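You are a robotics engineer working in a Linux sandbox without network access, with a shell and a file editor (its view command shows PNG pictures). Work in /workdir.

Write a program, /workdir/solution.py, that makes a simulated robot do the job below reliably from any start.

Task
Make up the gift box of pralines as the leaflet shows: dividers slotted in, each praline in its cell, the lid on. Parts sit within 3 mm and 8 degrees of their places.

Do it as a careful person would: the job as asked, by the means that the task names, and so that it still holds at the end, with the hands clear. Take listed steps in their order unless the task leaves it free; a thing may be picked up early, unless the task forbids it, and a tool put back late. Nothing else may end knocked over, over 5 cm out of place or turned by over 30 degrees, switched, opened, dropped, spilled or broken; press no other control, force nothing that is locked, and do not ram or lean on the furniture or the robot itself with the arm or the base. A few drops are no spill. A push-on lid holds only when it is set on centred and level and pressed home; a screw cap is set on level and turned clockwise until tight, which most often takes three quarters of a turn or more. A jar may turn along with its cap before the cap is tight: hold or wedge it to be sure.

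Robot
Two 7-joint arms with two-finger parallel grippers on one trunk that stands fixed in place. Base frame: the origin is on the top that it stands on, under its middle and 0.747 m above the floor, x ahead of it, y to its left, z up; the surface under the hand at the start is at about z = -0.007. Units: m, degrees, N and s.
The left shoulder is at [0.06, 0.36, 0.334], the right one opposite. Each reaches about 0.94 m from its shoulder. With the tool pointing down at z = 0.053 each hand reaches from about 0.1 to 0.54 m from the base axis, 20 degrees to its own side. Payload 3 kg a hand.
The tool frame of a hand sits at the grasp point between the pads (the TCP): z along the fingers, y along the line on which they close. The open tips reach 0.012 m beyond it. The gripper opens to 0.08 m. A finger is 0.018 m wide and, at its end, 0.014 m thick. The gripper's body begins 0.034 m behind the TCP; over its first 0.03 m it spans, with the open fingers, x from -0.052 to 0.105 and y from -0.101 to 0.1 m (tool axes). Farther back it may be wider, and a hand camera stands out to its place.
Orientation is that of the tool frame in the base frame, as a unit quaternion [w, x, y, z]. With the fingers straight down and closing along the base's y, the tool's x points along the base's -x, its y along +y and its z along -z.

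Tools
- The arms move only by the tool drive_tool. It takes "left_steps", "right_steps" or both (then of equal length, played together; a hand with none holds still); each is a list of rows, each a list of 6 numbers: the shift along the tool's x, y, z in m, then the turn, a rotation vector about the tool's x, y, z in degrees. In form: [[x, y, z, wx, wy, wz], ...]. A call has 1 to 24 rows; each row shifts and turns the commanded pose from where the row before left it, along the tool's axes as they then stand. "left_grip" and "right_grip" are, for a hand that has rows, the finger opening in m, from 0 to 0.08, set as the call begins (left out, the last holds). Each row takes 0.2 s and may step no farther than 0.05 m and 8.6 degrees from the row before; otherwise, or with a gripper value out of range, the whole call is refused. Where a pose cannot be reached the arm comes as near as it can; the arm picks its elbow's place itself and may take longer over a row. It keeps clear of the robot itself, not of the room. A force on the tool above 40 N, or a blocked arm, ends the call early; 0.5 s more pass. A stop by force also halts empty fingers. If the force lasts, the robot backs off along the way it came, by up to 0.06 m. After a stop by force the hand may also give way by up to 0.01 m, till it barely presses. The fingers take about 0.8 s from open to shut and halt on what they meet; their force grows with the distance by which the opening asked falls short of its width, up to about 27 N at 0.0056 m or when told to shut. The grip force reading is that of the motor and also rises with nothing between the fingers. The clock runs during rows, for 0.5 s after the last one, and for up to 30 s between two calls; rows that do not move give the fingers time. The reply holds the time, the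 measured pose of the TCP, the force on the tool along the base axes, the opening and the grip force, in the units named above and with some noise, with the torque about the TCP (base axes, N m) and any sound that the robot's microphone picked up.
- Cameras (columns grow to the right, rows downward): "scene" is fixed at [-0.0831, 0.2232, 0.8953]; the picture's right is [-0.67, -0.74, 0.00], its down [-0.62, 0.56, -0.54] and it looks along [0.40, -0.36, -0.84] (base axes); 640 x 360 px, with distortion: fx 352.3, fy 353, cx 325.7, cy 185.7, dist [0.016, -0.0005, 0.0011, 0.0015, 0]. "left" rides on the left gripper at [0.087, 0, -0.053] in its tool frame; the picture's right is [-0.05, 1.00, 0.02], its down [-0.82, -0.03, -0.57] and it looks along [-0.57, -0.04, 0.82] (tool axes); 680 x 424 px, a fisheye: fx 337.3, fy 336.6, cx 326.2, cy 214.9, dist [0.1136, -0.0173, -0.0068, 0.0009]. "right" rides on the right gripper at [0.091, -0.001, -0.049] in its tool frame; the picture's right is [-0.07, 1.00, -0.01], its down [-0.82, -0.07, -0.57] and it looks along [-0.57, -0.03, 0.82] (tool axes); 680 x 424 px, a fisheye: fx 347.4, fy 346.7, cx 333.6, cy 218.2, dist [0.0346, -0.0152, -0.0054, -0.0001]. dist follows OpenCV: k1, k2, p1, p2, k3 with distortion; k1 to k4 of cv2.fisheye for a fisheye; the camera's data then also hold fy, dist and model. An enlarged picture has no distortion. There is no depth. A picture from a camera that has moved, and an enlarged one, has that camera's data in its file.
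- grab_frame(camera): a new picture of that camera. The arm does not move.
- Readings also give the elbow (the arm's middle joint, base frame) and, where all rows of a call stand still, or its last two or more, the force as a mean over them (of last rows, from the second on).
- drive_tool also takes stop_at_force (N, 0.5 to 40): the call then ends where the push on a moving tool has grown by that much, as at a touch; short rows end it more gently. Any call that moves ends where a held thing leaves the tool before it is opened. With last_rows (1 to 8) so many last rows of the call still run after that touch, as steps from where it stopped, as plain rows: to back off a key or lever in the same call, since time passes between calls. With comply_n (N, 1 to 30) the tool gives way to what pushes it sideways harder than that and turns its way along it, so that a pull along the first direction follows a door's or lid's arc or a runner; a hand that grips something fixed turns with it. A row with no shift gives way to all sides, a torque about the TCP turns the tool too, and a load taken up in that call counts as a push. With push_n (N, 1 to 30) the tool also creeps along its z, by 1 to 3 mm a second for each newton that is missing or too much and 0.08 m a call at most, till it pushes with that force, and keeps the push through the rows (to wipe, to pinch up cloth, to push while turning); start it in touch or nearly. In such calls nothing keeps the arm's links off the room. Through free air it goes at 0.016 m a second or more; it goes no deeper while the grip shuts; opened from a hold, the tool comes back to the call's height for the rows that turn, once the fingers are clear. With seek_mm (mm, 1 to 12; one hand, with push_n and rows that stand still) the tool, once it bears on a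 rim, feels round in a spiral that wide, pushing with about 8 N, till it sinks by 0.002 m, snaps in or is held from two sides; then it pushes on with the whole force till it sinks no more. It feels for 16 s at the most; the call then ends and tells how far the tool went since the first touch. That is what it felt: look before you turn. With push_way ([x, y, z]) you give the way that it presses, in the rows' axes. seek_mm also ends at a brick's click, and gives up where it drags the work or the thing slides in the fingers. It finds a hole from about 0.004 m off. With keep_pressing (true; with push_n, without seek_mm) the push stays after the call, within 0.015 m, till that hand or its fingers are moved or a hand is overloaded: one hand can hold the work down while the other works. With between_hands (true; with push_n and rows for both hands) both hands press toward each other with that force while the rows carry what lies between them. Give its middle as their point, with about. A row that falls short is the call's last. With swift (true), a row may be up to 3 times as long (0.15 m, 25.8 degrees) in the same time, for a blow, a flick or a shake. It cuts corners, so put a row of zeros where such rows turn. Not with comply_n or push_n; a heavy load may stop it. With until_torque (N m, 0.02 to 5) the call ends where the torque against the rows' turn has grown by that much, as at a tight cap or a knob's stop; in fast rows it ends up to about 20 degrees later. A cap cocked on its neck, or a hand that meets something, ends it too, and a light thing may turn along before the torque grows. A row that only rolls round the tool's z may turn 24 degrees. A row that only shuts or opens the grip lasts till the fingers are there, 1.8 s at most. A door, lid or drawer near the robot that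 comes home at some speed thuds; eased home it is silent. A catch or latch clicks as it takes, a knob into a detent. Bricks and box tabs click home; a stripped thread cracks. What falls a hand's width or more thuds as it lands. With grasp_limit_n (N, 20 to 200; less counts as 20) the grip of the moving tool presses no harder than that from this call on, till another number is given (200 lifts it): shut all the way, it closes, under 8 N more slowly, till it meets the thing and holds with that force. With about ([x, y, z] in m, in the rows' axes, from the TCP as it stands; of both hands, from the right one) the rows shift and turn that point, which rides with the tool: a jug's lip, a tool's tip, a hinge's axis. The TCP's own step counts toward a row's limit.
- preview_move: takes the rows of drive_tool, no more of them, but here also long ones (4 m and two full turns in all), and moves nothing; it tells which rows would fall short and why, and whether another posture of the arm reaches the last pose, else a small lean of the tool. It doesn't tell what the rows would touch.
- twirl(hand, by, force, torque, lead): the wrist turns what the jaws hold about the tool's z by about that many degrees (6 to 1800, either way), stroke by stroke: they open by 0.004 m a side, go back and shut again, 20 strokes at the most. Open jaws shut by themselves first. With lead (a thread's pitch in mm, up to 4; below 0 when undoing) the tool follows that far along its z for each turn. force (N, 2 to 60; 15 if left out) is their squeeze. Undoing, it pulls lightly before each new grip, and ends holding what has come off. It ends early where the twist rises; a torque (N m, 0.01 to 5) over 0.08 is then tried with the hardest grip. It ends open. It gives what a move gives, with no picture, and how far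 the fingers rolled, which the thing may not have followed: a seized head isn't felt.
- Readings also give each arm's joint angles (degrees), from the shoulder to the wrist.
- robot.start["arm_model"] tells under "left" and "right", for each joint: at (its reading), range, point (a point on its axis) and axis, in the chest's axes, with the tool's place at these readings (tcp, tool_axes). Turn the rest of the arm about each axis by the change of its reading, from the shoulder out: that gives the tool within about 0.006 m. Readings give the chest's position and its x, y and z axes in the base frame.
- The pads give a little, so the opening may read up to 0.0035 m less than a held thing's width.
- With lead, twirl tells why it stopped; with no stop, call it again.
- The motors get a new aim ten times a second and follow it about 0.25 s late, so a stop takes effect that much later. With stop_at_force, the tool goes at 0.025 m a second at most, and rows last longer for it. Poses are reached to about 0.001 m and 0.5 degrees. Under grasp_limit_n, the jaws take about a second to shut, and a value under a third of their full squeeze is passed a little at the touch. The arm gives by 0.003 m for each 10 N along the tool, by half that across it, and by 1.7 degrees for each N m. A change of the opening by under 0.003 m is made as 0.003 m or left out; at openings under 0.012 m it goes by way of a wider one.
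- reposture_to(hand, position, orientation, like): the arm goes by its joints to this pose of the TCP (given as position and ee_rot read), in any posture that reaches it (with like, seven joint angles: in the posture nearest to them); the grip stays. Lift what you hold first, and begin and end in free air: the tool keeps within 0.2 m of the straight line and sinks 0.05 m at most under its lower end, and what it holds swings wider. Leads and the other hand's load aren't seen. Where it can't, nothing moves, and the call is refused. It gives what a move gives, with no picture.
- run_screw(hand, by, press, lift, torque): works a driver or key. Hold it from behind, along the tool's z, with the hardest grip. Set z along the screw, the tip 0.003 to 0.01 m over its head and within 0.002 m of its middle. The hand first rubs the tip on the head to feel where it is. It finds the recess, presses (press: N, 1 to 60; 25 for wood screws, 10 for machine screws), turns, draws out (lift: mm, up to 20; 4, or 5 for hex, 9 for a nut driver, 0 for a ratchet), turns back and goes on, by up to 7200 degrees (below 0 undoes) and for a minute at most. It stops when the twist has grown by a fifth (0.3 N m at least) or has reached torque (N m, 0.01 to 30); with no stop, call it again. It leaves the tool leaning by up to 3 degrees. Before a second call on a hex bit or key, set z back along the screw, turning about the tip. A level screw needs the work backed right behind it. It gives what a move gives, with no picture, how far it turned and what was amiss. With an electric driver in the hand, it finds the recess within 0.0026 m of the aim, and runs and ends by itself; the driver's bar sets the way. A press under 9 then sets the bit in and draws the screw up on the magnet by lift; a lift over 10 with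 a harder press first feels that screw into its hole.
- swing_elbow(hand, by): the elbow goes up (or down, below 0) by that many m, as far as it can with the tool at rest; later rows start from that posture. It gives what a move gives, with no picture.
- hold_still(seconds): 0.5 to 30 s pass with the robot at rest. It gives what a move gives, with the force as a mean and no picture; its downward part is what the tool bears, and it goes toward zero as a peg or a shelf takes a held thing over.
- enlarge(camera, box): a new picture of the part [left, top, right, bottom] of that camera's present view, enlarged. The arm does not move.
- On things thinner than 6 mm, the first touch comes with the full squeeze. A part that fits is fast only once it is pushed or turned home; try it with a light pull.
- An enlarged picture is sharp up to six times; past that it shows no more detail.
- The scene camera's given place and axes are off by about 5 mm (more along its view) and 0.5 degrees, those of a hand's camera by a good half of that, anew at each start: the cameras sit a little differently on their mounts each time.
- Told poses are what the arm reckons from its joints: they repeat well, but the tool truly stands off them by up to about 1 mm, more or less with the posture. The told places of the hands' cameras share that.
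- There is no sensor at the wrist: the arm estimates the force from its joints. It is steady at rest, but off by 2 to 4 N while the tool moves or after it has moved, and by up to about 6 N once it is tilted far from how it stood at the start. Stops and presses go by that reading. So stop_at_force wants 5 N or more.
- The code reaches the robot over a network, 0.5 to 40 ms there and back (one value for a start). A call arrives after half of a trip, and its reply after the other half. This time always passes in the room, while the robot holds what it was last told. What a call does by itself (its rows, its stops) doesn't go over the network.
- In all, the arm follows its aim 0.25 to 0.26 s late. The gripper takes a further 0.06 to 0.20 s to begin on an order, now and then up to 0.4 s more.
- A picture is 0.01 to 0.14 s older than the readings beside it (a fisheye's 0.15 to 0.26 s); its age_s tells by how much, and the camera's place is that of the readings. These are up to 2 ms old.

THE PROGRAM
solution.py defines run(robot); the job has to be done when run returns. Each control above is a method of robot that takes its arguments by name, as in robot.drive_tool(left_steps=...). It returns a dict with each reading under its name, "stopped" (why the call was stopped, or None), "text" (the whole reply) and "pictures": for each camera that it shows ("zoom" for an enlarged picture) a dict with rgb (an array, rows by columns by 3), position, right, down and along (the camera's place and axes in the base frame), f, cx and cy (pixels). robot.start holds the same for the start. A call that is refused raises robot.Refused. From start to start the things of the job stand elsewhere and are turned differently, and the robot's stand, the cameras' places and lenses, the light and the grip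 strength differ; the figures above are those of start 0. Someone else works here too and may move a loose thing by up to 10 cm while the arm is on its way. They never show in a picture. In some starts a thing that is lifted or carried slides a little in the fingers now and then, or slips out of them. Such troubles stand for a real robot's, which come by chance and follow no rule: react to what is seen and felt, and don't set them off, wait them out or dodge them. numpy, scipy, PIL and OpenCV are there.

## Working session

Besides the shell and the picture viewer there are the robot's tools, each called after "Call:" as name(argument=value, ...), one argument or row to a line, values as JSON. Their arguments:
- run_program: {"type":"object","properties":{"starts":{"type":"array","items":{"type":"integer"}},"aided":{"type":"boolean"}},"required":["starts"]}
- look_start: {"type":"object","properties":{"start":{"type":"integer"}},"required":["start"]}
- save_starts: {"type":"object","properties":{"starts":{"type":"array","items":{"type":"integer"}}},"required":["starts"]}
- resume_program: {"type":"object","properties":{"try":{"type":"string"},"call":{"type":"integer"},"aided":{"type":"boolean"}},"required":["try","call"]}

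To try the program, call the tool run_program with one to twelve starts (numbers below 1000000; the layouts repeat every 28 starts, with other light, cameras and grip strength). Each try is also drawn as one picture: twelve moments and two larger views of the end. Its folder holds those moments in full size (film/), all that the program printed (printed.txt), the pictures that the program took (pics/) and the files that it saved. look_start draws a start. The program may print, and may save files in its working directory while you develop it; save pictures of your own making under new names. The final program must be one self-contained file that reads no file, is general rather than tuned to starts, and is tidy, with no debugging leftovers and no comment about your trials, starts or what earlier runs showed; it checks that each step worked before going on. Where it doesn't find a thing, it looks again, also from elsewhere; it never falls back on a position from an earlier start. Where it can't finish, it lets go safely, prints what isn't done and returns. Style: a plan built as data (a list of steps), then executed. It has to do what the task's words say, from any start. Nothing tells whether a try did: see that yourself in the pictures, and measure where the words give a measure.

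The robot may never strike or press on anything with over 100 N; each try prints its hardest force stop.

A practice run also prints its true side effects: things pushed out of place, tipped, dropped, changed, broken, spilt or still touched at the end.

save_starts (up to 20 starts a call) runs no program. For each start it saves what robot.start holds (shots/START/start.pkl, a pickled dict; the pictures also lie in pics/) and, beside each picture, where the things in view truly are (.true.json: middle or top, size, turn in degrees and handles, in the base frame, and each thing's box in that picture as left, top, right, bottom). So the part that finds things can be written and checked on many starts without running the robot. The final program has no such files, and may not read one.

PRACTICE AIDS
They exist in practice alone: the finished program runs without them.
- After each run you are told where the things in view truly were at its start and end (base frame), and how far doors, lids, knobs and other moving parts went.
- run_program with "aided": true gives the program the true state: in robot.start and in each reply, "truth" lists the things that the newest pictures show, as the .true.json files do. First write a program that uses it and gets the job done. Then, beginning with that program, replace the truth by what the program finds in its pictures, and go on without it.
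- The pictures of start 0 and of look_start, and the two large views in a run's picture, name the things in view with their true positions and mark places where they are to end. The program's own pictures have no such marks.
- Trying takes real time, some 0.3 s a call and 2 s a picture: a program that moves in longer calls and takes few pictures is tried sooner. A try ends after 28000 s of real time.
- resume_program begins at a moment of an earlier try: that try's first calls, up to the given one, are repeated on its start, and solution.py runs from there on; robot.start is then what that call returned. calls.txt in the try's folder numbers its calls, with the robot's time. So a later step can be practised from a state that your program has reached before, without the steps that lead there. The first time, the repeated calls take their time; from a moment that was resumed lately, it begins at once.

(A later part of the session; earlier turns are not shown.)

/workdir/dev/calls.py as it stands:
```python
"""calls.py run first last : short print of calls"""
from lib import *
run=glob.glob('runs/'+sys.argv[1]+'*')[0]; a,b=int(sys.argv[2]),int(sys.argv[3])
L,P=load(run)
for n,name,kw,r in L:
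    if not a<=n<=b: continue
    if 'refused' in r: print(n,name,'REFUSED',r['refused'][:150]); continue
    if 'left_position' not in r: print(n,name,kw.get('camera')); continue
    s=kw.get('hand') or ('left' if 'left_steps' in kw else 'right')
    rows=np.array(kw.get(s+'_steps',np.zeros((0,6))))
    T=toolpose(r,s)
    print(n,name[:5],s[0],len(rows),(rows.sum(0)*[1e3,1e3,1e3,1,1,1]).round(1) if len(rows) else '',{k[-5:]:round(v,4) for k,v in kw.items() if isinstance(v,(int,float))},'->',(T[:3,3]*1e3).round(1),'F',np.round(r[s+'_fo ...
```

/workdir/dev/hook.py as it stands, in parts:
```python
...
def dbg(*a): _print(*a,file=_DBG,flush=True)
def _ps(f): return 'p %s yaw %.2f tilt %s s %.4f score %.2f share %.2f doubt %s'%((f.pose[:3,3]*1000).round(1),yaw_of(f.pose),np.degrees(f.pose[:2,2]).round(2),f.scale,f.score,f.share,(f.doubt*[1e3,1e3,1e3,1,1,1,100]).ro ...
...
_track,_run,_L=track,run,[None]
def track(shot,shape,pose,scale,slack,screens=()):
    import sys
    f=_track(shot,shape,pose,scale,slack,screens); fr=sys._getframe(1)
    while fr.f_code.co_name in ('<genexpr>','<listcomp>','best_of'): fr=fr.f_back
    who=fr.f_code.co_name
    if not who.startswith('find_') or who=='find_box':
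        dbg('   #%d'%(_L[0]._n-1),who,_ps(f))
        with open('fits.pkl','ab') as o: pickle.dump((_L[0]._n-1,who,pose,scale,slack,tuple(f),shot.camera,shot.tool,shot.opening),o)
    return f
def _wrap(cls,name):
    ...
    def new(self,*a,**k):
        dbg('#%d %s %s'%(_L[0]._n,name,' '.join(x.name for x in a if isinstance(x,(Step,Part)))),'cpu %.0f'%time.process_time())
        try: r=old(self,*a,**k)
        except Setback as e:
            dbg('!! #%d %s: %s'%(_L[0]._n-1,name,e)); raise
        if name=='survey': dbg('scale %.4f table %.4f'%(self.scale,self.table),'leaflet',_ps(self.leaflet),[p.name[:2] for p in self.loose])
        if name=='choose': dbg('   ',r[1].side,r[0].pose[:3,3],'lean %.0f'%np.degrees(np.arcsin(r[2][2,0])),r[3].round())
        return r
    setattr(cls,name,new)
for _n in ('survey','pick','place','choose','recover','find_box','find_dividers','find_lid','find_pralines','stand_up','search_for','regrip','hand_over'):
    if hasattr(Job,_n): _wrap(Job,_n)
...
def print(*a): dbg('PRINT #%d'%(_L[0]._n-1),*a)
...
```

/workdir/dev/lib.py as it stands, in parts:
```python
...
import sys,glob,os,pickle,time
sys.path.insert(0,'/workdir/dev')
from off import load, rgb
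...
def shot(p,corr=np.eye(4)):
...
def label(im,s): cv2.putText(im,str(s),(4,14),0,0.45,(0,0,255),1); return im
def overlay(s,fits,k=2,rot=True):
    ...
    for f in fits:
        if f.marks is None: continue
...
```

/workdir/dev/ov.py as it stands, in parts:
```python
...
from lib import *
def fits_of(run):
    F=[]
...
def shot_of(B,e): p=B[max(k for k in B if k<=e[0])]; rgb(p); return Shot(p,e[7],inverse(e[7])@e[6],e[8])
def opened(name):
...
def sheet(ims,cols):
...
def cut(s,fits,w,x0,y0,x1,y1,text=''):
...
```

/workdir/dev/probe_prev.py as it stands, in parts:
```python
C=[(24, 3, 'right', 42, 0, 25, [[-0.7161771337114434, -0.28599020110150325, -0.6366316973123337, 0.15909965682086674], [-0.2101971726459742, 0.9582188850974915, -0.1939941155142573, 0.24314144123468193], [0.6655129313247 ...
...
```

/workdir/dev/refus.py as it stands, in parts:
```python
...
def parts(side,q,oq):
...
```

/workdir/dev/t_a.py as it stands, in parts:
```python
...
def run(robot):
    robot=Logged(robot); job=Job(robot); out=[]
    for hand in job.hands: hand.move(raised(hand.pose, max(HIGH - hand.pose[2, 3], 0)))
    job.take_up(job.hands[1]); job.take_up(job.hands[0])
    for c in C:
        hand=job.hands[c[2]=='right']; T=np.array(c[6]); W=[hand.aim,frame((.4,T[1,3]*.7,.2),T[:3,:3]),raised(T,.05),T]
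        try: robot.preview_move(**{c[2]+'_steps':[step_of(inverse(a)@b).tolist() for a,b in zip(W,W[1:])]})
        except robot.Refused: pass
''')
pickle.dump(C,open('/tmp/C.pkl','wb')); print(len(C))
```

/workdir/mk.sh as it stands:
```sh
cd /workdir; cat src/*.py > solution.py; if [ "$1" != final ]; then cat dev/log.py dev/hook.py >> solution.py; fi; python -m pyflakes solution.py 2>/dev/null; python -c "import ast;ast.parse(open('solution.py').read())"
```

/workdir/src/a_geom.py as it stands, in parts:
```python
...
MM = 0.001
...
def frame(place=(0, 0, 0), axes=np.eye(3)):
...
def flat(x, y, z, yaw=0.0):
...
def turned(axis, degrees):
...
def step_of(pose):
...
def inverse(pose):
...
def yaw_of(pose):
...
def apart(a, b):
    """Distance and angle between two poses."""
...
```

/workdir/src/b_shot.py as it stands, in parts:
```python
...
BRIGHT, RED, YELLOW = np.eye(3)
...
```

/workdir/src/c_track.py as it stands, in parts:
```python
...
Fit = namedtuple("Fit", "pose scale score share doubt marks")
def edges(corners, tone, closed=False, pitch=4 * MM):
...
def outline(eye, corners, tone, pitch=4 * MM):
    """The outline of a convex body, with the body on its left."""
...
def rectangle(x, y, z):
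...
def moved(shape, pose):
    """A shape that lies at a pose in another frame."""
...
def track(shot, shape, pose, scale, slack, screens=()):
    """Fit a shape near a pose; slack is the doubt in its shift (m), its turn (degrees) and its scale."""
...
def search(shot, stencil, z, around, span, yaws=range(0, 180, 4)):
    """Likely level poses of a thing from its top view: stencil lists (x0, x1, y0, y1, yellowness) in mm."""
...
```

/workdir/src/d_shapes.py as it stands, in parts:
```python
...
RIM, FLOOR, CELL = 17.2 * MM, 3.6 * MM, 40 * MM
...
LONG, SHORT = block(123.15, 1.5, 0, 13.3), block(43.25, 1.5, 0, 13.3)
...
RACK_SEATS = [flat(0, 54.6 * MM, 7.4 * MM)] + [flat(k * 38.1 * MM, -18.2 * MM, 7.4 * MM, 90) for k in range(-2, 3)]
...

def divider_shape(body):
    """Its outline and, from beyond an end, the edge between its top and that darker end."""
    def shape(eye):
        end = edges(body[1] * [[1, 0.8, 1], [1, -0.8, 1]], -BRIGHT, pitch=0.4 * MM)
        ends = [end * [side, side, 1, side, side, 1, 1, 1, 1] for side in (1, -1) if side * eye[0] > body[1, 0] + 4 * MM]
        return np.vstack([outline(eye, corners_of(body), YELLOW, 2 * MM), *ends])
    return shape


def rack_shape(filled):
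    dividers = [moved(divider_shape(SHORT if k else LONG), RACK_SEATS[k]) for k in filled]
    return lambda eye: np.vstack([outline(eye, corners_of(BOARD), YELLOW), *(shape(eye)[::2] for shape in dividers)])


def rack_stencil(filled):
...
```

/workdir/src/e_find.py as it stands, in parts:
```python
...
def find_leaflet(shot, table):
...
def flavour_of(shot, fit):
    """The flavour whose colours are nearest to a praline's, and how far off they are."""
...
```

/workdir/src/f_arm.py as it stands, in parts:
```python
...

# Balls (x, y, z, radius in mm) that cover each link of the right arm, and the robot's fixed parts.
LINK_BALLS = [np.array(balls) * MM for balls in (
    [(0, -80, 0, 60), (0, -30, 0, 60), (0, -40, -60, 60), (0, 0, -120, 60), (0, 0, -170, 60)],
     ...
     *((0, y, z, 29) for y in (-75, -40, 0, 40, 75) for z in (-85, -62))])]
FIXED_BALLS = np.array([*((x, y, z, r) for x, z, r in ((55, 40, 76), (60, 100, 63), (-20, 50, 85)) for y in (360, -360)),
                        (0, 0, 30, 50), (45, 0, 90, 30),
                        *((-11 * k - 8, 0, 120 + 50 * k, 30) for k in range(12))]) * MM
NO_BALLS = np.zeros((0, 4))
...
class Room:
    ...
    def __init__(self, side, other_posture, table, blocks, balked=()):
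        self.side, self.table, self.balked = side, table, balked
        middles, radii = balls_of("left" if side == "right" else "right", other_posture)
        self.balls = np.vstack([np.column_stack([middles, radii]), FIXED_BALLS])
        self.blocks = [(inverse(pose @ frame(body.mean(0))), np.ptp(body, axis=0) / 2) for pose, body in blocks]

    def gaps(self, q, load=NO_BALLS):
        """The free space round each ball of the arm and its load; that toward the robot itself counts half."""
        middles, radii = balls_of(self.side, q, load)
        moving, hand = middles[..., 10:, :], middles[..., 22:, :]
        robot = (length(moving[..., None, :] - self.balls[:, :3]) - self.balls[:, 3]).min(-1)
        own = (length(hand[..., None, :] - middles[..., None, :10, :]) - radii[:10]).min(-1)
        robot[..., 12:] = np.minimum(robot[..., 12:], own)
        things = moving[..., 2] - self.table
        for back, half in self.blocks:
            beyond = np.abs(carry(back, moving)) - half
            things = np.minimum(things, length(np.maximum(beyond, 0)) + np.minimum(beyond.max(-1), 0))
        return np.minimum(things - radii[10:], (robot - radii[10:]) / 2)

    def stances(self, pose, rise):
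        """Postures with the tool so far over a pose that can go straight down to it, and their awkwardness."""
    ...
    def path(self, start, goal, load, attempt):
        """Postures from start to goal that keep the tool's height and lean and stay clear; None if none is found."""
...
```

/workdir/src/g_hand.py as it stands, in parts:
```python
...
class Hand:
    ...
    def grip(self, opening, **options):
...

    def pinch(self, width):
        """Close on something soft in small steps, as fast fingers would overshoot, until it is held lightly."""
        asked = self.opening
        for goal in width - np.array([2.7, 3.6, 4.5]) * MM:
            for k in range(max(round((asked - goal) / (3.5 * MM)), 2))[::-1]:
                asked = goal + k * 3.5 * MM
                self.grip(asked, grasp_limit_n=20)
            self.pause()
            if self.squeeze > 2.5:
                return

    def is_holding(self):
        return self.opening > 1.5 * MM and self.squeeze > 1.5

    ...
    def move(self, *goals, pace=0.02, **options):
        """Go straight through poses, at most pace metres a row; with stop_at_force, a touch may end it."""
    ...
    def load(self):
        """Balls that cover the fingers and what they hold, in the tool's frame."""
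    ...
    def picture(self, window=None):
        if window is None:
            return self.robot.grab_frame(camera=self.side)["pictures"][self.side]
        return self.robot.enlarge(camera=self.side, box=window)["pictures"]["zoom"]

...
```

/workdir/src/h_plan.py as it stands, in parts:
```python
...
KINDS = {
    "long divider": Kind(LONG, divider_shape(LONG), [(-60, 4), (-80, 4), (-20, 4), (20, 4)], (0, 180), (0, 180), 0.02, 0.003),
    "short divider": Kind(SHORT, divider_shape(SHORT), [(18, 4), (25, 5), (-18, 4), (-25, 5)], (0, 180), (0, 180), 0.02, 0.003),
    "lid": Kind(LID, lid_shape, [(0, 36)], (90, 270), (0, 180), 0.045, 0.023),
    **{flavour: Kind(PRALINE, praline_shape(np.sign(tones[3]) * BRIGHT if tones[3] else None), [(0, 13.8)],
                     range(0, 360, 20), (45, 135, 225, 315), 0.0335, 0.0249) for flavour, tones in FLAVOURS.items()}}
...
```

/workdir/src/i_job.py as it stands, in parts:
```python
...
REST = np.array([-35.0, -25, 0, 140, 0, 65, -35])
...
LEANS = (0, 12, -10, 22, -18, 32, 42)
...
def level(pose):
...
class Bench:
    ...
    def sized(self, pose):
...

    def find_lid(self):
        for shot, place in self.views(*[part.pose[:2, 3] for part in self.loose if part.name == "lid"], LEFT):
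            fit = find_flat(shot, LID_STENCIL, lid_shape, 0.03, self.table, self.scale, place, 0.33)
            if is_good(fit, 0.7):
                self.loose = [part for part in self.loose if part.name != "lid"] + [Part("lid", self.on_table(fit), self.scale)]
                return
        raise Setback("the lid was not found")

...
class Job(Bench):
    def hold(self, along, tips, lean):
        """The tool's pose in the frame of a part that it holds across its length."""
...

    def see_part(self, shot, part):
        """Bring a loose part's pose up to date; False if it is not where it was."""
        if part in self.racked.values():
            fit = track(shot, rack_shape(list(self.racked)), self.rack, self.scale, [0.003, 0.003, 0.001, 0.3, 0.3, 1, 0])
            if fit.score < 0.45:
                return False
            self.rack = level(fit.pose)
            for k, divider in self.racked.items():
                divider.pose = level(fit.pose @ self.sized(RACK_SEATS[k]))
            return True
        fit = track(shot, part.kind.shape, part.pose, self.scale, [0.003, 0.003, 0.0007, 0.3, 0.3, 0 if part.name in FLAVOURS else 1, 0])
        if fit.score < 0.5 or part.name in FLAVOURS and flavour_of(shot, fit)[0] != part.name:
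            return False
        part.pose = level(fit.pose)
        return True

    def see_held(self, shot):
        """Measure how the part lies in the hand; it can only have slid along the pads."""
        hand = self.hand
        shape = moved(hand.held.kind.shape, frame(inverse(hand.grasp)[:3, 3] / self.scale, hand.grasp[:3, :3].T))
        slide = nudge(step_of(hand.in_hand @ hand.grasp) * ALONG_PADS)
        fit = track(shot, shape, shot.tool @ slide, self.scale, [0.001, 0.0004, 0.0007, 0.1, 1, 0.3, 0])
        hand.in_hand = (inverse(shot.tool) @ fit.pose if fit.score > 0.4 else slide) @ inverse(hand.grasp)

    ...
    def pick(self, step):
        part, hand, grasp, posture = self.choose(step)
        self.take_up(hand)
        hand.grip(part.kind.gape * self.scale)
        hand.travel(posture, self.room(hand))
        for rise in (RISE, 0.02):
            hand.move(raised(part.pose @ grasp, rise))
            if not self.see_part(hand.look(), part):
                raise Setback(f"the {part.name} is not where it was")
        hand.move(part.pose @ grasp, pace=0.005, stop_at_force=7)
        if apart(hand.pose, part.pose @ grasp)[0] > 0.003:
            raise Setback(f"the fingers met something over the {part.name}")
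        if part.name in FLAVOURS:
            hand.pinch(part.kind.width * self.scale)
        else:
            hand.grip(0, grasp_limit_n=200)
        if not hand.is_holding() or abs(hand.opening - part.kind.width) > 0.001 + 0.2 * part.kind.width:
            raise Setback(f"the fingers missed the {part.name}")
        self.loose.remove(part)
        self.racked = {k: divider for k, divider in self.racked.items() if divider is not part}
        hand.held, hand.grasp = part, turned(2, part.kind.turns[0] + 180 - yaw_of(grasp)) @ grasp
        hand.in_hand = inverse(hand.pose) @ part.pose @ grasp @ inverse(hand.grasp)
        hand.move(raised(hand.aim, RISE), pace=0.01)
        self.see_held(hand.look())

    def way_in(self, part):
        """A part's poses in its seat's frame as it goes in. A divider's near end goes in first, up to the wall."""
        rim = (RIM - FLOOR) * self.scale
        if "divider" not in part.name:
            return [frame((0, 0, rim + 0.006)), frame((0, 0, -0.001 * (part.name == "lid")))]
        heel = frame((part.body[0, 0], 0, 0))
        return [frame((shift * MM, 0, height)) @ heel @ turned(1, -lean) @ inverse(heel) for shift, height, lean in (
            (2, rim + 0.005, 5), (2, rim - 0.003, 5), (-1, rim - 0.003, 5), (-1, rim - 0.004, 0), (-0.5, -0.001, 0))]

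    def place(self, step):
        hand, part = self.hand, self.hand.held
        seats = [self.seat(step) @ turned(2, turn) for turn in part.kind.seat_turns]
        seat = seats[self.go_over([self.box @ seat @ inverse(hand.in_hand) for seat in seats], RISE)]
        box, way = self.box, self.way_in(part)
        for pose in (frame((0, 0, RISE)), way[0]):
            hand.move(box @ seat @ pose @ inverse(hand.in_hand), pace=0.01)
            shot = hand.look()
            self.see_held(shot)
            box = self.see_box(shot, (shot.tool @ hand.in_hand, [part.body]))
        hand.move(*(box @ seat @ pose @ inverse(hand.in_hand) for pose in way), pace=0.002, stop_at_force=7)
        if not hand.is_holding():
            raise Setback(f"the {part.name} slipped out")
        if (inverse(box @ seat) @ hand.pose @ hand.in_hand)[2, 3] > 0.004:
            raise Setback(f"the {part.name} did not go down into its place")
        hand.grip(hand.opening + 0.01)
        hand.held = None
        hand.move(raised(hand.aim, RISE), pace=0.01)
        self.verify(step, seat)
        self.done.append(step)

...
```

```bash
cd /workdir; python - <<'E' | head -c 4500
import sys,glob,pickle,re; sys.path.insert(0,'/workdir/dev')
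from refus import *
L,_=load(glob.glob('/workdir/runs/023*')[0]); R=[r for n,name,kw,r in L if name=='preview_move']; C=pickle.load(open('/tmp/C.pkl','rb'))
for c,r in zip(C,R):
    t=' '.join(str(v) for k,v in r.items() if k not in('text','truth','stopped','pictures'))
    rows=re.match(r'row ([\d, ]+)',t); m=re.search(r'short by ([\d.]+)',t)
    why='body' if 'body' in t else 'oth' if 'other arm' in t else 'jnt' if 'joint' in t else 'self' if 'itself' in t else ''
    last='NO' if 'no clear' in t else 'alt' if 'posture' in t else 'ok'
    p=sorted(parts(c[2],np.array(c[7]),REST))[0]
    print(c[1],c[2][0],c[3],c[4],'g',*p,'|',rows.group(1).replace(' ','') if rows else '',why,round(float(m.group(1))*1e3) if m else '',last)
E
```

```text
3 r 42 0 g 24 fix 40 0 | 2,3 body 18 NO
3 l 42 0 g 24 fix 32 0 | 2,3 body 21 NO
3 r 22 0 g 11 fix 40 0 | 2,3 body 34 NO
3 l 22 0 g 11 fix 32 0 | 2,3 jnt 68 NO
3 r -18 180 g 8 fix 32 0 | 1,2,3 body 223 NO
3 l -18 180 g 8 fix 40 0 | 2,3 jnt 82 NO
3 l 0 180 g -5 fix 39 2 | 2,3 jnt 138 NO
3 l 0 0 g -5 fix 31 2 | 2,3 jnt 138 NO
5 l -18 0 g 17 fix 32 0 | 2,3 jnt 150 NO
5 l 22 180 g 14 fix 14 15 | 2,3 jnt 149 NO
5 r -18 0 g 13 fix 40 0 | 2,3 body 69 NO
5 l 42 180 g 11 fix 25 10 | 2,3 body 56 NO
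5 l 0 180 g 7 fix 40 0 | 2,3 jnt 149 NO
5 l 0 0 g 7 fix 32 0 | 2,3 jnt 149 NO
5 r 22 180 g 5 fix 22 9 | 1,2,3 jnt 125 NO
5 r 42 180 g 2 fix 32 0 | 2,3 oth 183 NO
5 r 42 0 g -1 fix 40 0 | 2,3 body 47 NO
5 l 42 0 g -1 fix 32 0 | 2,3 body 47 NO
13 r 22 180 g 23 fix 32 0 | 1,2,3 jnt 97 NO
13 l 22 180 g 23 fix 40 0 | 2,3 jnt 96 NO
13 r -18 0 g 22 fix 40 0 | 2,3 body 33 NO
13 l -18 0 g 22 fix 32 0 | 2,3 jnt 98 NO
13 r 42 0 g 18 fix 40 0 | 2,3 body 24 NO
13 l 42 0 g 18 fix 32 0 | 2,3 jnt 30 NO
13 l 0 180 g 14 fix 40 0 | 2,3 jnt 113 NO
13 l 0 0 g 14 fix 32 0 | 2,3 jnt 113 NO
13 r 42 180 g 13 fix 25 9 | 2,3 body 131 NO
13 r 22 0 g 13 fix 40 0 | 2,3 body 31 NO
18 r -18 135 g 22 fix 30 7 |    ok
18 l -18 135 g 22 fix 30 7 | 1,2,3 body 101 alt
18 r 42 315 g 20 fix 28 7 |    ok
18 l 42 315 g 20 fix 28 7 |    ok
18 r 0 135 g -2 fix 30 7 | 3 body 30 alt
18 l 0 135 g -2 fix 30 7 | 1,2,3 body 77 alt
20 r -18 135 g 29 fix 30 7 |    ok
20 l -18 135 g 29 fix 30 7 | 1,2,3 body 124 alt
20 r 42 315 g 26 fix 28 7 |    ok
20 l 42 315 g 26 fix 28 7 |    ok
20 r 0 135 g 3 fix 30 7 |    ok
20 l 0 135 g 3 fix 30 7 | 1,2,3 body 107 alt
20 r 42 225 g -7 fix 32 6 | 3 body 46 NO
20 l 42 225 g -7 fix 40 6 | 3 body 36 NO
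20 r 42 45 g -8 fix 40 7 |    ok
20 l 42 45 g -8 fix 32 7 |    ok
0 r -18 0 g 43 fix 32 1 | 2,3 jnt 74 alt
0 r 22 180 g 37 fix 12 16 | 2,3 jnt 61 alt
0 l 22 180 g 35 fix 22 7 | 1,2,3 body 23 alt
0 l -18 0 g 30 fix 22 7 |    ok
0 r 0 180 g 26 fix 40 1 | 2,3 jnt 121 NO
0 r 0 0 g 26 fix 32 1 | 2,3 jnt 121 NO
0 r 42 180 g 23 fix 40 1 | 2,3 body 30 NO
0 l 42 180 g 23 fix 32 1 | 2,3 body 73 NO
0 r 22 0 g 6 fix 32 1 | 2,3 jnt 132 NO
0 l 0 180 g -1 oth 25 6 | 1,2,3 body 78 NO
23 r 42 0 g 41 fix 40 0 |    ok
23 l 42 0 g 41 fix 32 0 |    ok
23 r 22 0 g 31 fix 40 0 | 2,3 body 13 NO
23 l 22 0 g 31 fix 32 0 | 2,3 jnt 46 NO
23 r -18 180 g 28 fix 32 0 | 1,2,3 body 196 NO
23 l -18 180 g 28 fix 40 0 | 2,3 jnt 58 NO
23 l 0 180 g 18 fix 40 0 | 2,3 jnt 101 NO
23 l 0 0 g 18 fix 32 0 | 2,3 jnt 101 NO
23 l -18 0 g 7 fix 31 2 | 2,3 jnt 126 NO
23 r 22 180 g 6 fix 31 2 | 1,2,3 body 154 NO
```

```bash
cd /workdir
python - <<'E'
def sub(path, old, new):
    s=open(path).read(); assert s.count(old)==1,(path,old); open(path,'w').write(s.replace(old,new))
sub('src/f_arm.py','((55, 40, 76), (60, 100, 63), (-20, 50, 85))','((55, 40, 112), (60, 100, 97), (-20, 50, 118))')
sub('src/f_arm.py','(0, 0, 30, 50), (45, 0, 90, 30),','(0, 0, 30, 70), (45, 0, 90, 38),')
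sub('src/f_arm.py','120 + 50 * k, 30)','120 + 50 * k, 42)')
sub('src/f_arm.py',"and the robot's fixed parts.","and the robot's fixed parts\n# with the berth that the arms' controller keeps from them.")
sub('src/f_arm.py','np.column_stack([middles, radii])','np.column_stack([middles, radii + 0.034])')
sub('src/f_arm.py','''each ball of the arm and its load; that toward the robot itself counts half.''','each ball of the arm and its load.')
sub('src/f_arm.py','''        robot[..., 12:] =''','''        own[..., 4:] -= 0.03
        robot[..., 12:] =''')
sub('src/f_arm.py','return np.minimum(things - radii[10:], (robot - radii[10:]) / 2)','return np.minimum(things, robot) - radii[10:]')
s=open('src/d_shapes.py').read()
a=s.index('def divider_shape'); b=s.index('def rack_shape')
s=s[:a]+'''def divider_shape(body):
    """Its outline, and the upper edges of its ends and notches, which look darker than its top."""
    x, y, z = body[1]
    bevel, faces = (1.5 * MM, [x, 78 * MM, 38 * MM, -2 * MM]) if body is LONG else (0, [x])
    corners = np.vstack([rectangle(x, y, 0), rectangle(x, y, z - bevel), rectangle(x - bevel, y, z)])

    def shape(eye):
        return np.vstack([outline(eye, corners, YELLOW, 2 * MM), *(
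            edges([[side * face, side * k * y, z - bevel] for k in (0.8, -0.8)], -BRIGHT, pitch=0.4 * MM)
            for face in faces for side in (1, -1) if 4 * MM < side * eye[0] - face < 2 * eye[2])])
    return shape


'''+s[b:]
open('src/d_shapes.py','w').write(s)
s=open('src/g_hand.py').read()
a=s.index('    def pinch'); b=s.index('    def is_holding')
s=s[:a]+'''    def pinch(self, width):
        """Hold something soft lightly: close up to it, then to a bare touch, then by the jaws' smallest step."""
        for opening in width + np.array([3, -0.55, -3.6]) * MM:
            self.grip(opening)

'''+s[b:]
open('src/g_hand.py','w').write(s)
sub('src/i_job.py','hand.grip(0, grasp_limit_n=200)','hand.grip(0)')
sub('src/i_job.py','''    def see_part(self''','''    def within_reach(self, kind, pose):
        return any(room.gaps(room.stances(pose @ turned(2, turn) @ self.hold(*hold, lean), 0)[0]).min(1).max(initial=0) > 0.008
                   for room in map(self.room, self.hands) for lean in LEANS for hold in kind.holds for turn in kind.turns)

    def make_room(self, carrier, seats):
        """Where the rack or the box stands too near the robot, draw it away by the divider that the hand holds in it."""
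        shift = next((shift for shift in (0, 0.025, -0.025, 0.038, -0.038) if all(
            self.within_reach(KINDS["short divider"], carrier @ frame((shift, 0, 0)) @ self.sized(seat)) for seat in seats)), 0)
        if shift:
            self.hand.move(frame(shift * carrier[:3, 0]) @ self.hand.aim, pace=0.003, stop_at_force=10)
        return carrier @ frame((shift, 0, 0))

    def see_part(self''')
sub('src/i_job.py','''            self.rack = level(fit.pose)
            for k, divider in self.racked.items():
                divider.pose = level(fit.pose @ self.sized(RACK_SEATS[k]))
            return True''','''            self.note_rack(fit.pose)
            return True''')
sub('src/i_job.py','''    def find_lid(self''','''    def note_rack(self, pose):
        self.rack = level(pose)
        for k, divider in self.racked.items():
            divider.pose = level(pose @ self.sized(RACK_SEATS[k]))

    def find_lid(self''')
sub('src/i_job.py','''@ grasp @ inverse(hand.grasp)
''','''@ grasp @ inverse(hand.grasp)
        if part.name == "short divider":
            self.note_rack(self.make_room(self.rack, [RACK_SEATS[k] for k in self.racked]))
''')
sub('src/i_job.py','''        hand.grip(hand.opening + 0.01)
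''','''        if step.name == "long divider":
            self.box = self.make_room(self.box, [flat(x * CELL, 0, FLOOR, 90) for x in (-2, 2)])
        hand.grip(hand.opening + 0.01)
''')
sub('src/i_job.py','''        heel = frame((part.body[0, 0], 0, 0))
''','''        heel, up = frame((part.body[0, 0], 0, 0)), 7 if part.name == "short divider" else 3.5
''')
sub('src/i_job.py','''(2, rim + 0.005, 5), (2, rim - 0.003, 5), (-1, rim - 0.003, 5), (-1, rim - 0.004, 0), (-0.5, -0.001, 0))]''',
 '''(2.2, rim + 0.005, up), (2.2, rim - 0.005, up), (2, rim - 0.005, up), (-0.5, rim - 0.005, up),
            (-1, rim - 0.005, 0), (-0.5, -0.001, 0))]''')
sub('src/i_job.py','''len(step[3:]) / 300''','') if 0 else None
E
cat > dev/t_a.py <<'E'
from ov import *
ims=[]
for run in ('020_start27','020_start3'):
    L,B,F=opened(run)
    for e in [e for e in F if e[1]=='see_held'][:3]:
        s=shot_of(B,e); j=Job.__new__(Job); j.scale=e[3]; g=j.hold(-60,4,0)
        if run[-1]=='3': g=j.hold(-60,4,0)
        shape=moved(divider_shape(LONG),frame(inverse(g)[:3,3]/j.scale,g[:3,:3].T))
        f=track(s,shape,s.tool,j.scale,[.001,.0004,.0007,.1,1,.3,0]); print(run,e[0],(step_of(inverse(s.tool)@f.pose)*[1e3,1e3,1e3,1,1,1]).round(2),round(f.score,2),(f.doubt[:6]*[1e3,1e3,1e3,1,1,1]).round(2))
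        ims.append(cut(s,[f],180,268,100,348,424,e[0]))
sheet(ims,6)
E
python dev/t_a.py
```

```text
020_start27 50 [ 0.27  0.34  0.03  0.03 -1.09  0.2 ] 0.68 [0.29 0.1  0.34 0.1  0.71 0.12]
020_start27 54 [ 0.19  0.65  0.03  0.04 -1.42  0.61] 0.8 [0.28 0.1  0.35 0.1  0.71 0.12]
020_start27 56 [ 0.23  0.44  0.05  0.04 -1.23  0.24] 0.69 [0.29 0.1  0.35 0.1  0.72 0.12]
020_start3 76 [ 0.09 -0.07  0.05 -0.02 -0.3  -0.07] 0.56 [0.25 0.1  0.32 0.1  0.74 0.12]
020_start3 83 [-0.38 -0.26  0.23 -0.01 -0.07 -0.09] 0.54 [0.25 0.1  0.33 0.1  0.72 0.13]
020_start3 85 [-0.34 -0.22  0.16 -0.01 -0.03 -0.03] 0.57 [0.25 0.1  0.33 0.1  0.71 0.12]
```

View /workdir/v/a.png

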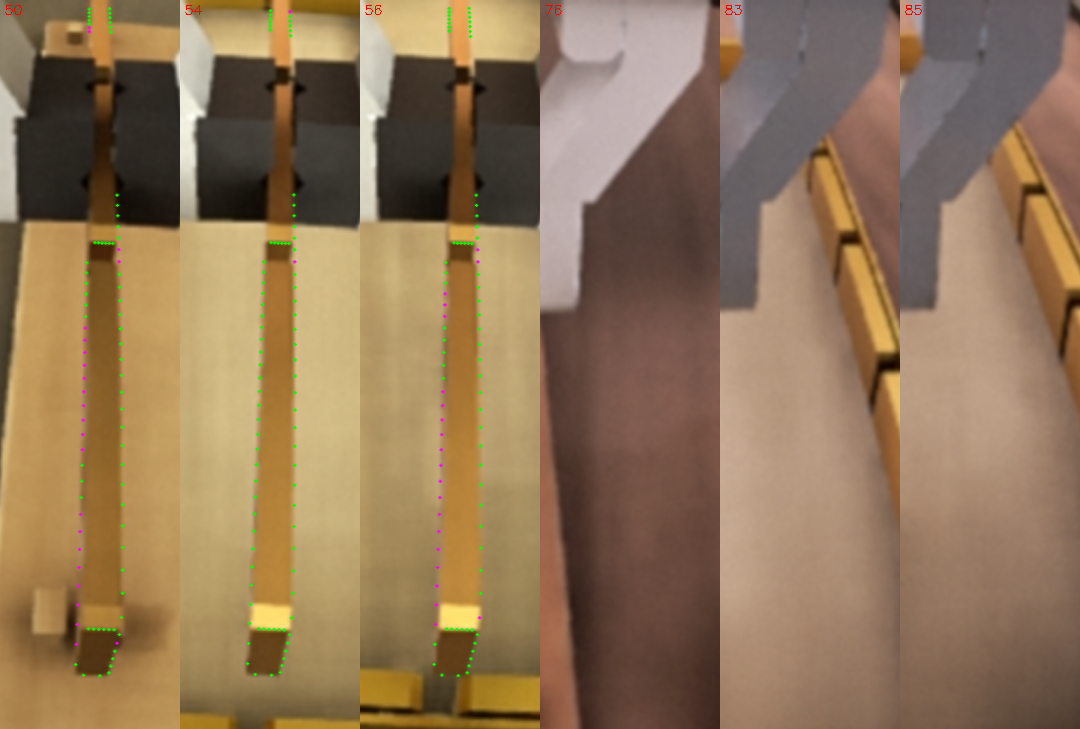

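```bash
cd /workdir; sed -i 's/\[0.001, 0.0004, 0.0007, 0.1, 1, 0.3, 0\]/[0.001, 0.0003, 0.0007, 0.1, 0.4, 0.2, 0]/' src/i_job.py; python - <<'E'
s=open('/workdir/dev/hook.py').read()
s=s.replace("        if name=='choose':","        if name=='make_room' and apart(r,a[0])[0]>.001: dbg('!! shifted %.3f'%apart(r,a[0])[0])\n        if name=='choose':").replace("'hand_over')","'hand_over','make_room')")
s=s.replace("dbg('   #%d'%(_L[0]._n-1),who,_ps(f))","dbg('   #%d'%(_L[0]._n-1),who,_ps(f) if who!='see_held' else '%s score %.2f'%((step_of(inverse(shot.tool)@f.pose)*[1e3,1e3,1e3,1,1,1]).round(1),f.score))")
open('/workdir/dev/hook.py','w').write(s)
E
sh mk.sh; python dev/replay.py 020_start0 | tail -3
```

```text
diverged at call 59 of 324: hold_still
```

Call:
run_program(
  starts=[27,3,5,13],
  aided=true,
)

```text
start 27: the program ran to its end; ended at 610 s after 510 calls; force stops 0; side effects: none; picture: runs/024_start27/film.png
truly, at the start (base frame, m): long praline box middle [0.298, 0.109, 0.003], turned 172.0 degrees; long gold divider middle [0.452, 0.363, 0.009], turned -90.0 degrees; short gold divider middle [0.379, 0.441, 0.009], turned -90.0 degrees; short gold divider middle [0.379, 0.402, 0.009], turned -90.0 degrees; short gold divider middle [0.379, 0.363, 0.009], turned -90.0 degrees; short gold divider middle [0.379, 0.324, 0.009], turned -90.0 degrees; short gold divider middle [0.379, 0.285, 0.009], turned -90.0 degrees; dark praline middle [0.242, -0.269, 0.012], turned -172.0 degrees; white praline middle [0.361, -0.167, 0.012], turned -74.0 degrees; cherry praline middle [0.238, -0.183, 0.012], turned 15.0 degrees; pistachio praline middle [0.355, -0.347, 0.012], turned 176.0 degrees; milk praline middle [0.242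, -0.223, 0.012], turned -3.0 degrees; orange praline middle [0.323, -0.24, 0.012], turned -156.0 degrees; dark praline middle [0.305, -0.17, 0.012], turned -146.0 degrees; white praline middle [0.338, -0.297, 0.012], turned 90.0 degrees; cherry praline middle [0.229, -0.342, 0.012], turned 23.0 degrees
truly, at the end (base frame, m): long praline box middle [0.301, 0.114, 0.003], turned 173.0 degrees; long gold divider middle [0.301, 0.114, 0.005], turned 173.0 degrees; short gold divider middle [0.342, 0.11, 0.005], turned 173.0 degrees; short gold divider middle [0.22, 0.124, 0.005], turned 174.0 degrees; short gold divider middle [0.383, 0.105, 0.005], turned 173.0 degrees; short gold divider middle [0.261, 0.12, 0.005], turned -7.0 degrees; short gold divider middle [0.301, 0.114, 0.005], turned 174.0 degrees; dark praline middle [0.405, 0.123, 0.011], turned -174.0 degrees; white praline middle [0.24, 0.1, 0.011], turned -5.0 degrees; cherry praline middle [0.279, 0.096, 0.011], turned -96.0 degrees; pistachio praline middle [0.282, 0.136, 0.011], turned -146.0 degrees; milk praline middle [0.242, -0.223, 0.012], turned -3.0 degrees; orange praline middle [0.323, -0.24, 0.012], turned -156.0 degrees; dark praline middle [0.198, 0.105, 0.011], turned -148.0 degrees; white praline middle [0.366, 0.125, 0.011], turned -162.0 degrees; cherry praline middle [0.325, 0.133, 0.011], turned 81.0 degrees
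END: Setback('gave up')

start 3: the program ran to its end; ended at 181 s after 151 calls; force stops 0; side effects: none; picture: runs/024_start3/film.png
truly, at the start (base frame, m): long praline box middle [0.264, -0.167, 0.002], turned 92.0 degrees; long gold divider middle [0.227, 0.182, 0.008], turned -74.0 degrees; short gold divider middle [0.134, 0.237, 0.008], turned -74.0 degrees; short gold divider middle [0.145, 0.199, 0.008], turned -74.0 degrees; short gold divider middle [0.156, 0.161, 0.008], turned -74.0 degrees; short gold divider middle [0.167, 0.123, 0.008], turned -74.0 degrees; short gold divider middle [0.179, 0.085, 0.008], turned -74.0 degrees; dark praline middle [0.438, -0.534, 0.01], turned 77.0 degrees; white praline middle [0.38, -0.411, 0.01], turned 16.0 degrees; cherry praline middle [0.373, -0.509, 0.01], turned 168.0 degrees; pistachio praline middle [0.323, -0.446, 0.01], turned -180.0 degrees; milk praline middle [0.432, -0.376, 0.01], turned 89.0 degrees; orange praline middle [0.388, -0.368, 0.01], turned -101.0 degrees; dark praline middle [0.394, -0.558, 0.01], turned -66.0 degrees; white praline middle [0.459, -0.457, 0.01], turned -95.0 degrees; cherry praline middle [0.338, -0.383, 0.01], turned 134.0 degrees
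truly, at the end (base frame, m): long praline box middle [0.263, -0.167, 0.002], turned 91.0 degrees; long gold divider middle [0.263, -0.167, 0.004], turned 91.0 degrees; short gold divider middle [0.14, 0.177, 0.008], turned -67.0 degrees; short gold divider middle [0.156, 0.141, 0.008], turned -67.0 degrees; short gold divider middle [0.171, 0.104, 0.008], turned -67.0 degrees; short gold divider middle [0.253, 0.014, 0.002], turned 117.0 degrees; short gold divider middle [0.265, -0.25, 0.004], turned 92.0 degrees; dark praline middle [0.438, -0.534, 0.01], turned 77.0 degrees; white praline middle [0.38, -0.411, 0.01], turned 16.0 degrees; cherry praline middle [0.373, -0.509, 0.01], turned 168.0 degrees; pistachio praline middle [0.323, -0.446, 0.01], turned -180.0 degrees; milk praline middle [0.432, -0.376, 0.01], turned 89.0 degrees; orange praline middle [0.388, -0.368, 0.01], turned -101.0 degrees; dark praline middle [0.394, -0.558, 0.01], turned -66.0 degrees; white praline middle [0.459, -0.457, 0.01], turned -95.0 degrees; cherry praline middle [0.338, -0.383, 0.01], turned 134.0 degrees
END: RuntimeError('dropped')

start 5: the program ran to its end; ended at 313 s after 240 calls; force stops 0; side effects: none; picture: runs/024_start5/film.png
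truly, at the start (base frame, m): long praline box middle [0.308, -0.118, 0.003], turned -137.0 degrees; long gold divider middle [0.233, 0.187, 0.009], turned -57.0 degrees; short gold divider middle [0.126, 0.213, 0.008], turned -57.0 degrees; short gold divider middle [0.148, 0.179, 0.008], turned -57.0 degrees; short gold divider middle [0.17, 0.146, 0.008], turned -57.0 degrees; short gold divider middle [0.192, 0.113, 0.008], turned -57.0 degrees; short gold divider middle [0.214, 0.079, 0.008], turned -57.0 degrees; dark praline middle [0.33, -0.42, 0.011], turned 135.0 degrees; white praline middle [0.418, -0.506, 0.011], turned 94.0 degrees; cherry praline middle [0.427, -0.37, 0.011], turned 163.0 degrees; pistachio praline middle [0.394, -0.296, 0.011], turned -20.0 degrees; milk praline middle [0.363, -0.5, 0.011], turned -117.0 degrees; orange praline middle [0.482, -0.361, 0.011], turned 34.0 degrees; dark praline middle [0.46, -0.307, 0.011], turned -51.0 degrees; white praline middle [0.469, -0.469, 0.011], turned -34.0 degrees; cherry praline middle [0.402, -0.413, 0.011], turned 53.0 degrees
truly, at the end (base frame, m): long praline box middle [0.312, -0.117, 0.003], turned -137.0 degrees; long gold divider middle [0.312, -0.116, 0.005], turned 43.0 degrees; short gold divider middle [0.126, 0.213, 0.008], turned -57.0 degrees; short gold divider middle [0.342, -0.088, 0.005], turned -137.0 degrees; short gold divider middle [0.312, -0.116, 0.004], turned -137.0 degrees; short gold divider middle [0.281, -0.145, 0.004], turned 42.0 degrees; short gold divider middle [0.25, -0.174, 0.004], turned 43.0 degrees; dark praline middle [0.33, -0.42, 0.011], turned 135.0 degrees; white praline middle [0.418, -0.506, 0.011], turned 94.0 degrees; cherry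 praline middle [0.427, -0.37, 0.011], turned 163.0 degrees; pistachio praline middle [0.394, -0.296, 0.011], turned -20.0 degrees; milk praline middle [0.363, -0.5, 0.011], turned -117.0 degrees; orange praline middle [0.482, -0.361, 0.011], turned 34.0 degrees; dark praline middle [0.46, -0.307, 0.011], turned -51.0 degrees; white praline middle [0.469, -0.469, 0.011], turned -34.0 degrees; cherry praline middle [0.402, -0.413, 0.011], turned 53.0 degrees
END: Setback('gave up')

start 13: the program ran to its end; ended at 211 s after 197 calls; force stops 0; side effects: none; picture: runs/024_start13/film.png
truly, at the start (base frame, m): long praline box middle [0.218, 0.16, 0.007], turned -48.0 degrees; long gold divider middle [0.465, 0.434, 0.012], turned -100.0 degrees; short gold divider middle [0.41, 0.519, 0.012], turned -100.0 degrees; short gold divider middle [0.403, 0.483, 0.012], turned -100.0 degrees; short gold divider middle [0.397, 0.446, 0.012], turned -100.0 degrees; short gold divider middle [0.39, 0.41, 0.012], turned -100.0 degrees; short gold divider middle [0.384, 0.374, 0.012], turned -100.0 degrees; dark praline middle [0.174, -0.203, 0.015], turned -36.0 degrees; white praline middle [0.063, -0.163, 0.015], turned 123.0 degrees; cherry praline middle [0.147, -0.237, 0.015], turned -123.0 degrees; pistachio praline middle [0.238, -0.074, 0.015], turned -16.0 degrees; milk praline middle [0.105, -0.166, 0.015], turned -7.0 degrees; orange praline middle [0.084, -0.086, 0.015], turned -137.0 degrees; dark praline middle [0.14, -0.127, 0.015], turned -37.0 degrees; white praline middle [0.167, -0.075, 0.015], turned -155.0 degrees; cherry praline middle [0.049, -0.214, 0.015], turned 20.0 degrees
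truly, at the end (base frame, m): long praline box middle [0.218, 0.16, 0.007], turned -48.0 degrees; long gold divider middle [0.465, 0.434, 0.012], turned -100.0 degrees; short gold divider middle [0.41, 0.519, 0.012], turned -100.0 degrees; short gold divider middle [0.403, 0.483, 0.012], turned -100.0 degrees; short gold divider middle [0.397, 0.446, 0.012], turned -100.0 degrees; short gold divider middle [0.39, 0.41, 0.012], turned -100.0 degrees; short gold divider middle [0.384, 0.374, 0.012], turned -100.0 degrees; dark praline middle [0.174, -0.203, 0.015], turned -36.0 degrees; white praline middle [0.063, -0.163, 0.015], turned 123.0 degrees; cherry praline middle [0.147, -0.237, 0.015], turned -123.0 degrees; pistachio praline middle [0.238, -0.074, 0.015], turned -16.0 degrees; milk praline middle [0.105, -0.166, 0.015], turned -7.0 degrees; orange praline middle [0.084, -0.086, 0.015], turned -137.0 degrees; dark praline middle [0.14, -0.127, 0.015], turned -37.0 degrees; white praline middle [0.167, -0.075, 0.015], turned -155.0 degrees; cherry praline middle [0.049, -0.214, 0.015], turned 20.0 degrees
END: Setback('gave up')
```

```bash
cd /workdir; for s in runs/024_*; do echo == $s; grep '!!' $s/dbg.txt | cut -c1-110;  done | head -c 3500
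```

```text
== runs/024_start13
!! #65 pick: the long divider is not where it was
!! #108 pick: the long divider is not where it was
!! #149 pick: the long divider is not where it was
!! #190 pick: the long divider is not where it was
== runs/024_start27
!! #441 pick: the orange is not where it was
!! #462 pick: the orange is not where it was
!! #484 pick: the orange is not where it was
!! #503 pick: the orange is not where it was
== runs/024_start3
!! shifted 0.038
!! shifted 0.025
!! #143 place: stopped (right hand): the held thing left the tool; the commanded pose is now the measured one
== runs/024_start5
!! #191 choose: no hand reaches both a short divider and its place
!! #191 pick: no hand reaches both a short divider and its place
!! #206 choose: no hand reaches both a short divider and its place
!! #206 pick: no hand reaches both a short divider and its place
!! #220 choose: no hand reaches both a short divider and its place
!! #220 pick: no hand reaches both a short divider and its place
!! #233 choose: no hand reaches both a short divider and its place
!! #233 pick: no hand reaches both a short divider and its place
```

```bash
cd /workdir; grep -B3 '!! #441\|!! #462' runs/024_start27/dbg.txt | cut -c1-130; grep -B12 '!! #65' runs/024_start13/dbg.txt | cut -c1-130; python dev/calls.py 024_start3 134 144 | cut -c1-120; grep -h see_held runs/024_start3/dbg.txt; cat > dev/t_a.py <<'E'
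from ov import *
ims=[]
for run,n in (('024_start27',441),('024_start13',65)):
    L,B,F=opened(run); E=[e for e in F if e[0]==n]; s=shot_of(B,E[0]); ims.append(cut(s,[Fit(*e[5]) for e in E],680,0,0,680,424,n))
    if n==441: print(flavour_of(s,Fit(*E[0][5])))
sheet(ims,2)
E
python dev/t_a.py
```

```text
#430 choose orange cpu 33
    left [ 0.3208 -0.2404 -0.0008] lean -0 [ 32.  48.  40. 100. -41.  47.  -9.]
   #441 see_part p [ 321.7 -239.6   -1.3] yaw -0.00 tilt [0.05 0.08] s 1.0230 score 0.82 share 1.00 doubt [0.17 0.43 0.54 0.29 0.2
!! #441 pick: the orange is not where it was
--
#458 choose orange cpu 36
    left [ 0.3197 -0.2419 -0.0007] lean -0 [ 32.  48.  40. 100. -41.  47.  91.]
   #462 see_part p [ 322.1 -240.8   -0.8] yaw 0.00 tilt [-0.06  0.04] s 1.0230 score 0.82 share 1.00 doubt [0.45 0.15 0.54 0.29 0.
!! #462 pick: the orange is not where it was
   #34 good? find_box p [217.1 161.4  -2.7] yaw 132.43 tilt [0.18 0.13] s 0.9791 score 0.84 share 1.00 doubt [0.
#35 find_dividers  cpu 8
   #38 good? find_dividers p [411.  446.8  -0.1] yaw -100.11 tilt [0.23 0.07] s 0.9760 score 0.59 share 0.99 doubt [0
#39 find_lid  cpu 9
   #41 good? find_lid p [576.9 241.    0. ] yaw 50.76 tilt [-0.01 -0.04] s 0.9652 score 0.96 share 0.74 doubt [0
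#42 find_pralines  cpu 10
scale 0.9701 table -0.0006 leaflet p [419.7  31.2  -5.1] yaw -120.84 tilt [-0.34  0.25] s 0.8616 score 0.48 share 0.97 doubt [1.5 
#54 pick long divider cpu 14
#54 choose long divider cpu 14
    left [0.4632 0.4376 0.0065] lean -10 [-83.  30.  57. 143. -36.  31. -96.]
   #63 see_part p [414.4 441.3  -5.1] yaw -100.25 tilt [-0.31 -0.05] s 0.9701 score 0.49 share 0.83 doubt [0.33 0.11 0.23 0.16 0.1
   #65 see_part p [412.9 440.3  -5.6] yaw -100.13 tilt [-0.18  0.37] s 0.9701 score 0.43 share 0.75 doubt [0.31 0.12 0.2  0.14 0.1
!! #65 pick: the long divider is not where it was
134 drive r 2 [10.5  7.5  4.2  0.2 -0.   0.1] {} -> [160.2  81.2  63.4] F [-1.  2. -1.] o 0.0211  
135 grab_frame right
136 drive r 3 [ 0.  -0.8 25.7 -0.  -0.  -3.2] {} -> [159.9  82.2  37.2] F [-1. -0.  0.] o 0.0211  
137 grab_frame right
138 drive r 5 [-0.5 -0.2 19.4 -0.   0.  -0.1] {'force': 7} -> [159.7  82.6  17.5] F [-2.  1.  1.] o 0.0211  
139 drive r 1 [0. 0. 0. 0. 0. 0.] {'_grip': 0.0} -> [159.7  82.6  17.5] F [-2.  1.  1.] o 0.0029  
140 drive r 10 [-0. 25.  0.  0.  0.  0.] {'force': 10} -> [167.8  59.3  18.2] F [-1.  1. -1.] o 0.0029  
141 drive r 6 [  0.   0. -45.   0.   0.   0.] {} -> [167.6  58.4  62.6] F [-0.  0. -2.] o 0.0029  
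142 grab_frame right
143 repos r 0  {} -> [233.3   7.6  56.9] F [ 1. -0. -1.] o 0.0 stopped (right hand): the held thing left the tool; the c
144 hold_ r 0  {'conds': 0.5} -> [233.3   7.7  57. ] F [ 1. -0. -2.] o 0.0  
   #77 see_held [-0.5 -0.2 -0.6 -0.  -0.2 -0. ] score 0.54
   #85 see_held [-0.7 -0.5 -1.3 -0.  -0.7 -0.3] score 0.54
   #87 see_held [-0.8 -0.3 -1.4 -0.  -1.1 -0.2] score 0.57
   #109 see_held [-0.7 -0.1  0.8 -0.  -0.4 -0.1] score 0.62
   #117 see_held [-0.8 -0.1  1.  -0.  -0.4  0. ] score 0.47
   #119 see_held [-1.  -0.1  1.1 -0.  -0.4 -0.1] score 0.50
   #142 see_held [-0.8 -0.1 -0.4 -0.  -0.2 -0.1] score 0.68
('cherry', np.float64(5.108467688744651))
```

View /workdir/v/a.png

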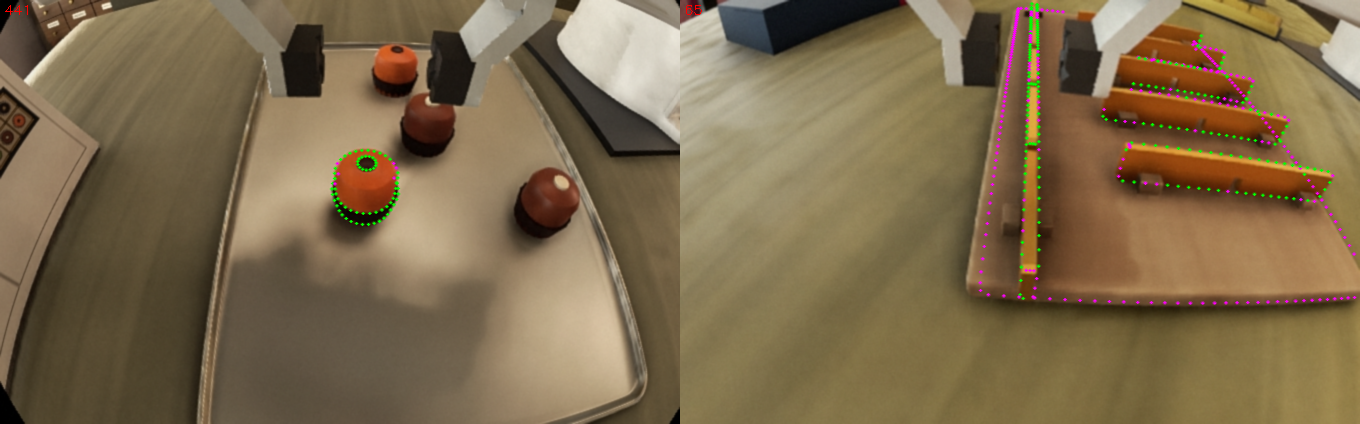

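```bash
cd /workdir
cat > dev/t_a.py <<'E'
from ov import *
LY=pickle.load(open('dev/layouts.pkl','rb')); print(LY[13]['scale'],LY[13]['z'],LY[13]['rack'][:3,3],LY[13]['leaflet'][:3,3],yaw_of(LY[13]['leaflet']))
ims=[]
for run in ('024_start13','024_start27','024_start3','024_start5'):
    L,B,F=opened(run)
    for n,p in B.items():
        if L[n][1]=='enlarge' and not [e for e in F if e[0]==n and e[1]!='calibrate']:
            E=[e for e in F if e[0]==n]; e=max(E,key=lambda e:e[5][2]); f=Fit(*e[5]); print(run,n,L[n][2]['camera'],(step_of(inverse(e[7])@f.pose)*[1e3,1e3,1e3,1,1,1]).round(2),round(f.score,2))
L,B,F=opened('024_start13')
for n in sorted(B):
    if 3<n<24 and L[n][1]=='grab_frame' and (n+1>=len(L) or L[n+1][1]!='enlarge'):
        s=shot(B[n]); f=find_leaflet(s,-.005); ims.append(label(cv2.resize(overlay(s,[f],1),(453,283),interpolation=cv2.INTER_AREA),'%d %.2f %.2f'%(n,f.score,f.share)))
sheet(ims[:3],3)
E
python dev/t_a.py
```

```text
0.9676190476190476 -0.001 [ 0.4122  0.4424 -0.0003] [ 0.4925 -0.0181  0.0008] -121.12382966736092
024_start13 9 right [ 2.12 -1.94 -1.69  0.23 -0.06 -0.08] 0.91
024_start13 74 left [-1.39  1.61  3.94 -0.3   0.02  0.11] 0.92
024_start27 10 right [ 0.99 -0.64  1.17 -0.14  0.11  0.01] 0.92
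024_start27 66 left [-1.22  0.56  0.74 -0.2   0.1   0.13] 0.94
024_start3 12 right [ 2.14  0.38 -0.86  0.32 -0.01 -0.21] 0.88
024_start5 11 right [-2.26 -2.03 -1.95  0.08 -0.13 -0.12] 0.91
024_start5 21 left [ 2.56 -2.09  5.51 -0.07 -0.02  0.01] 0.93
```

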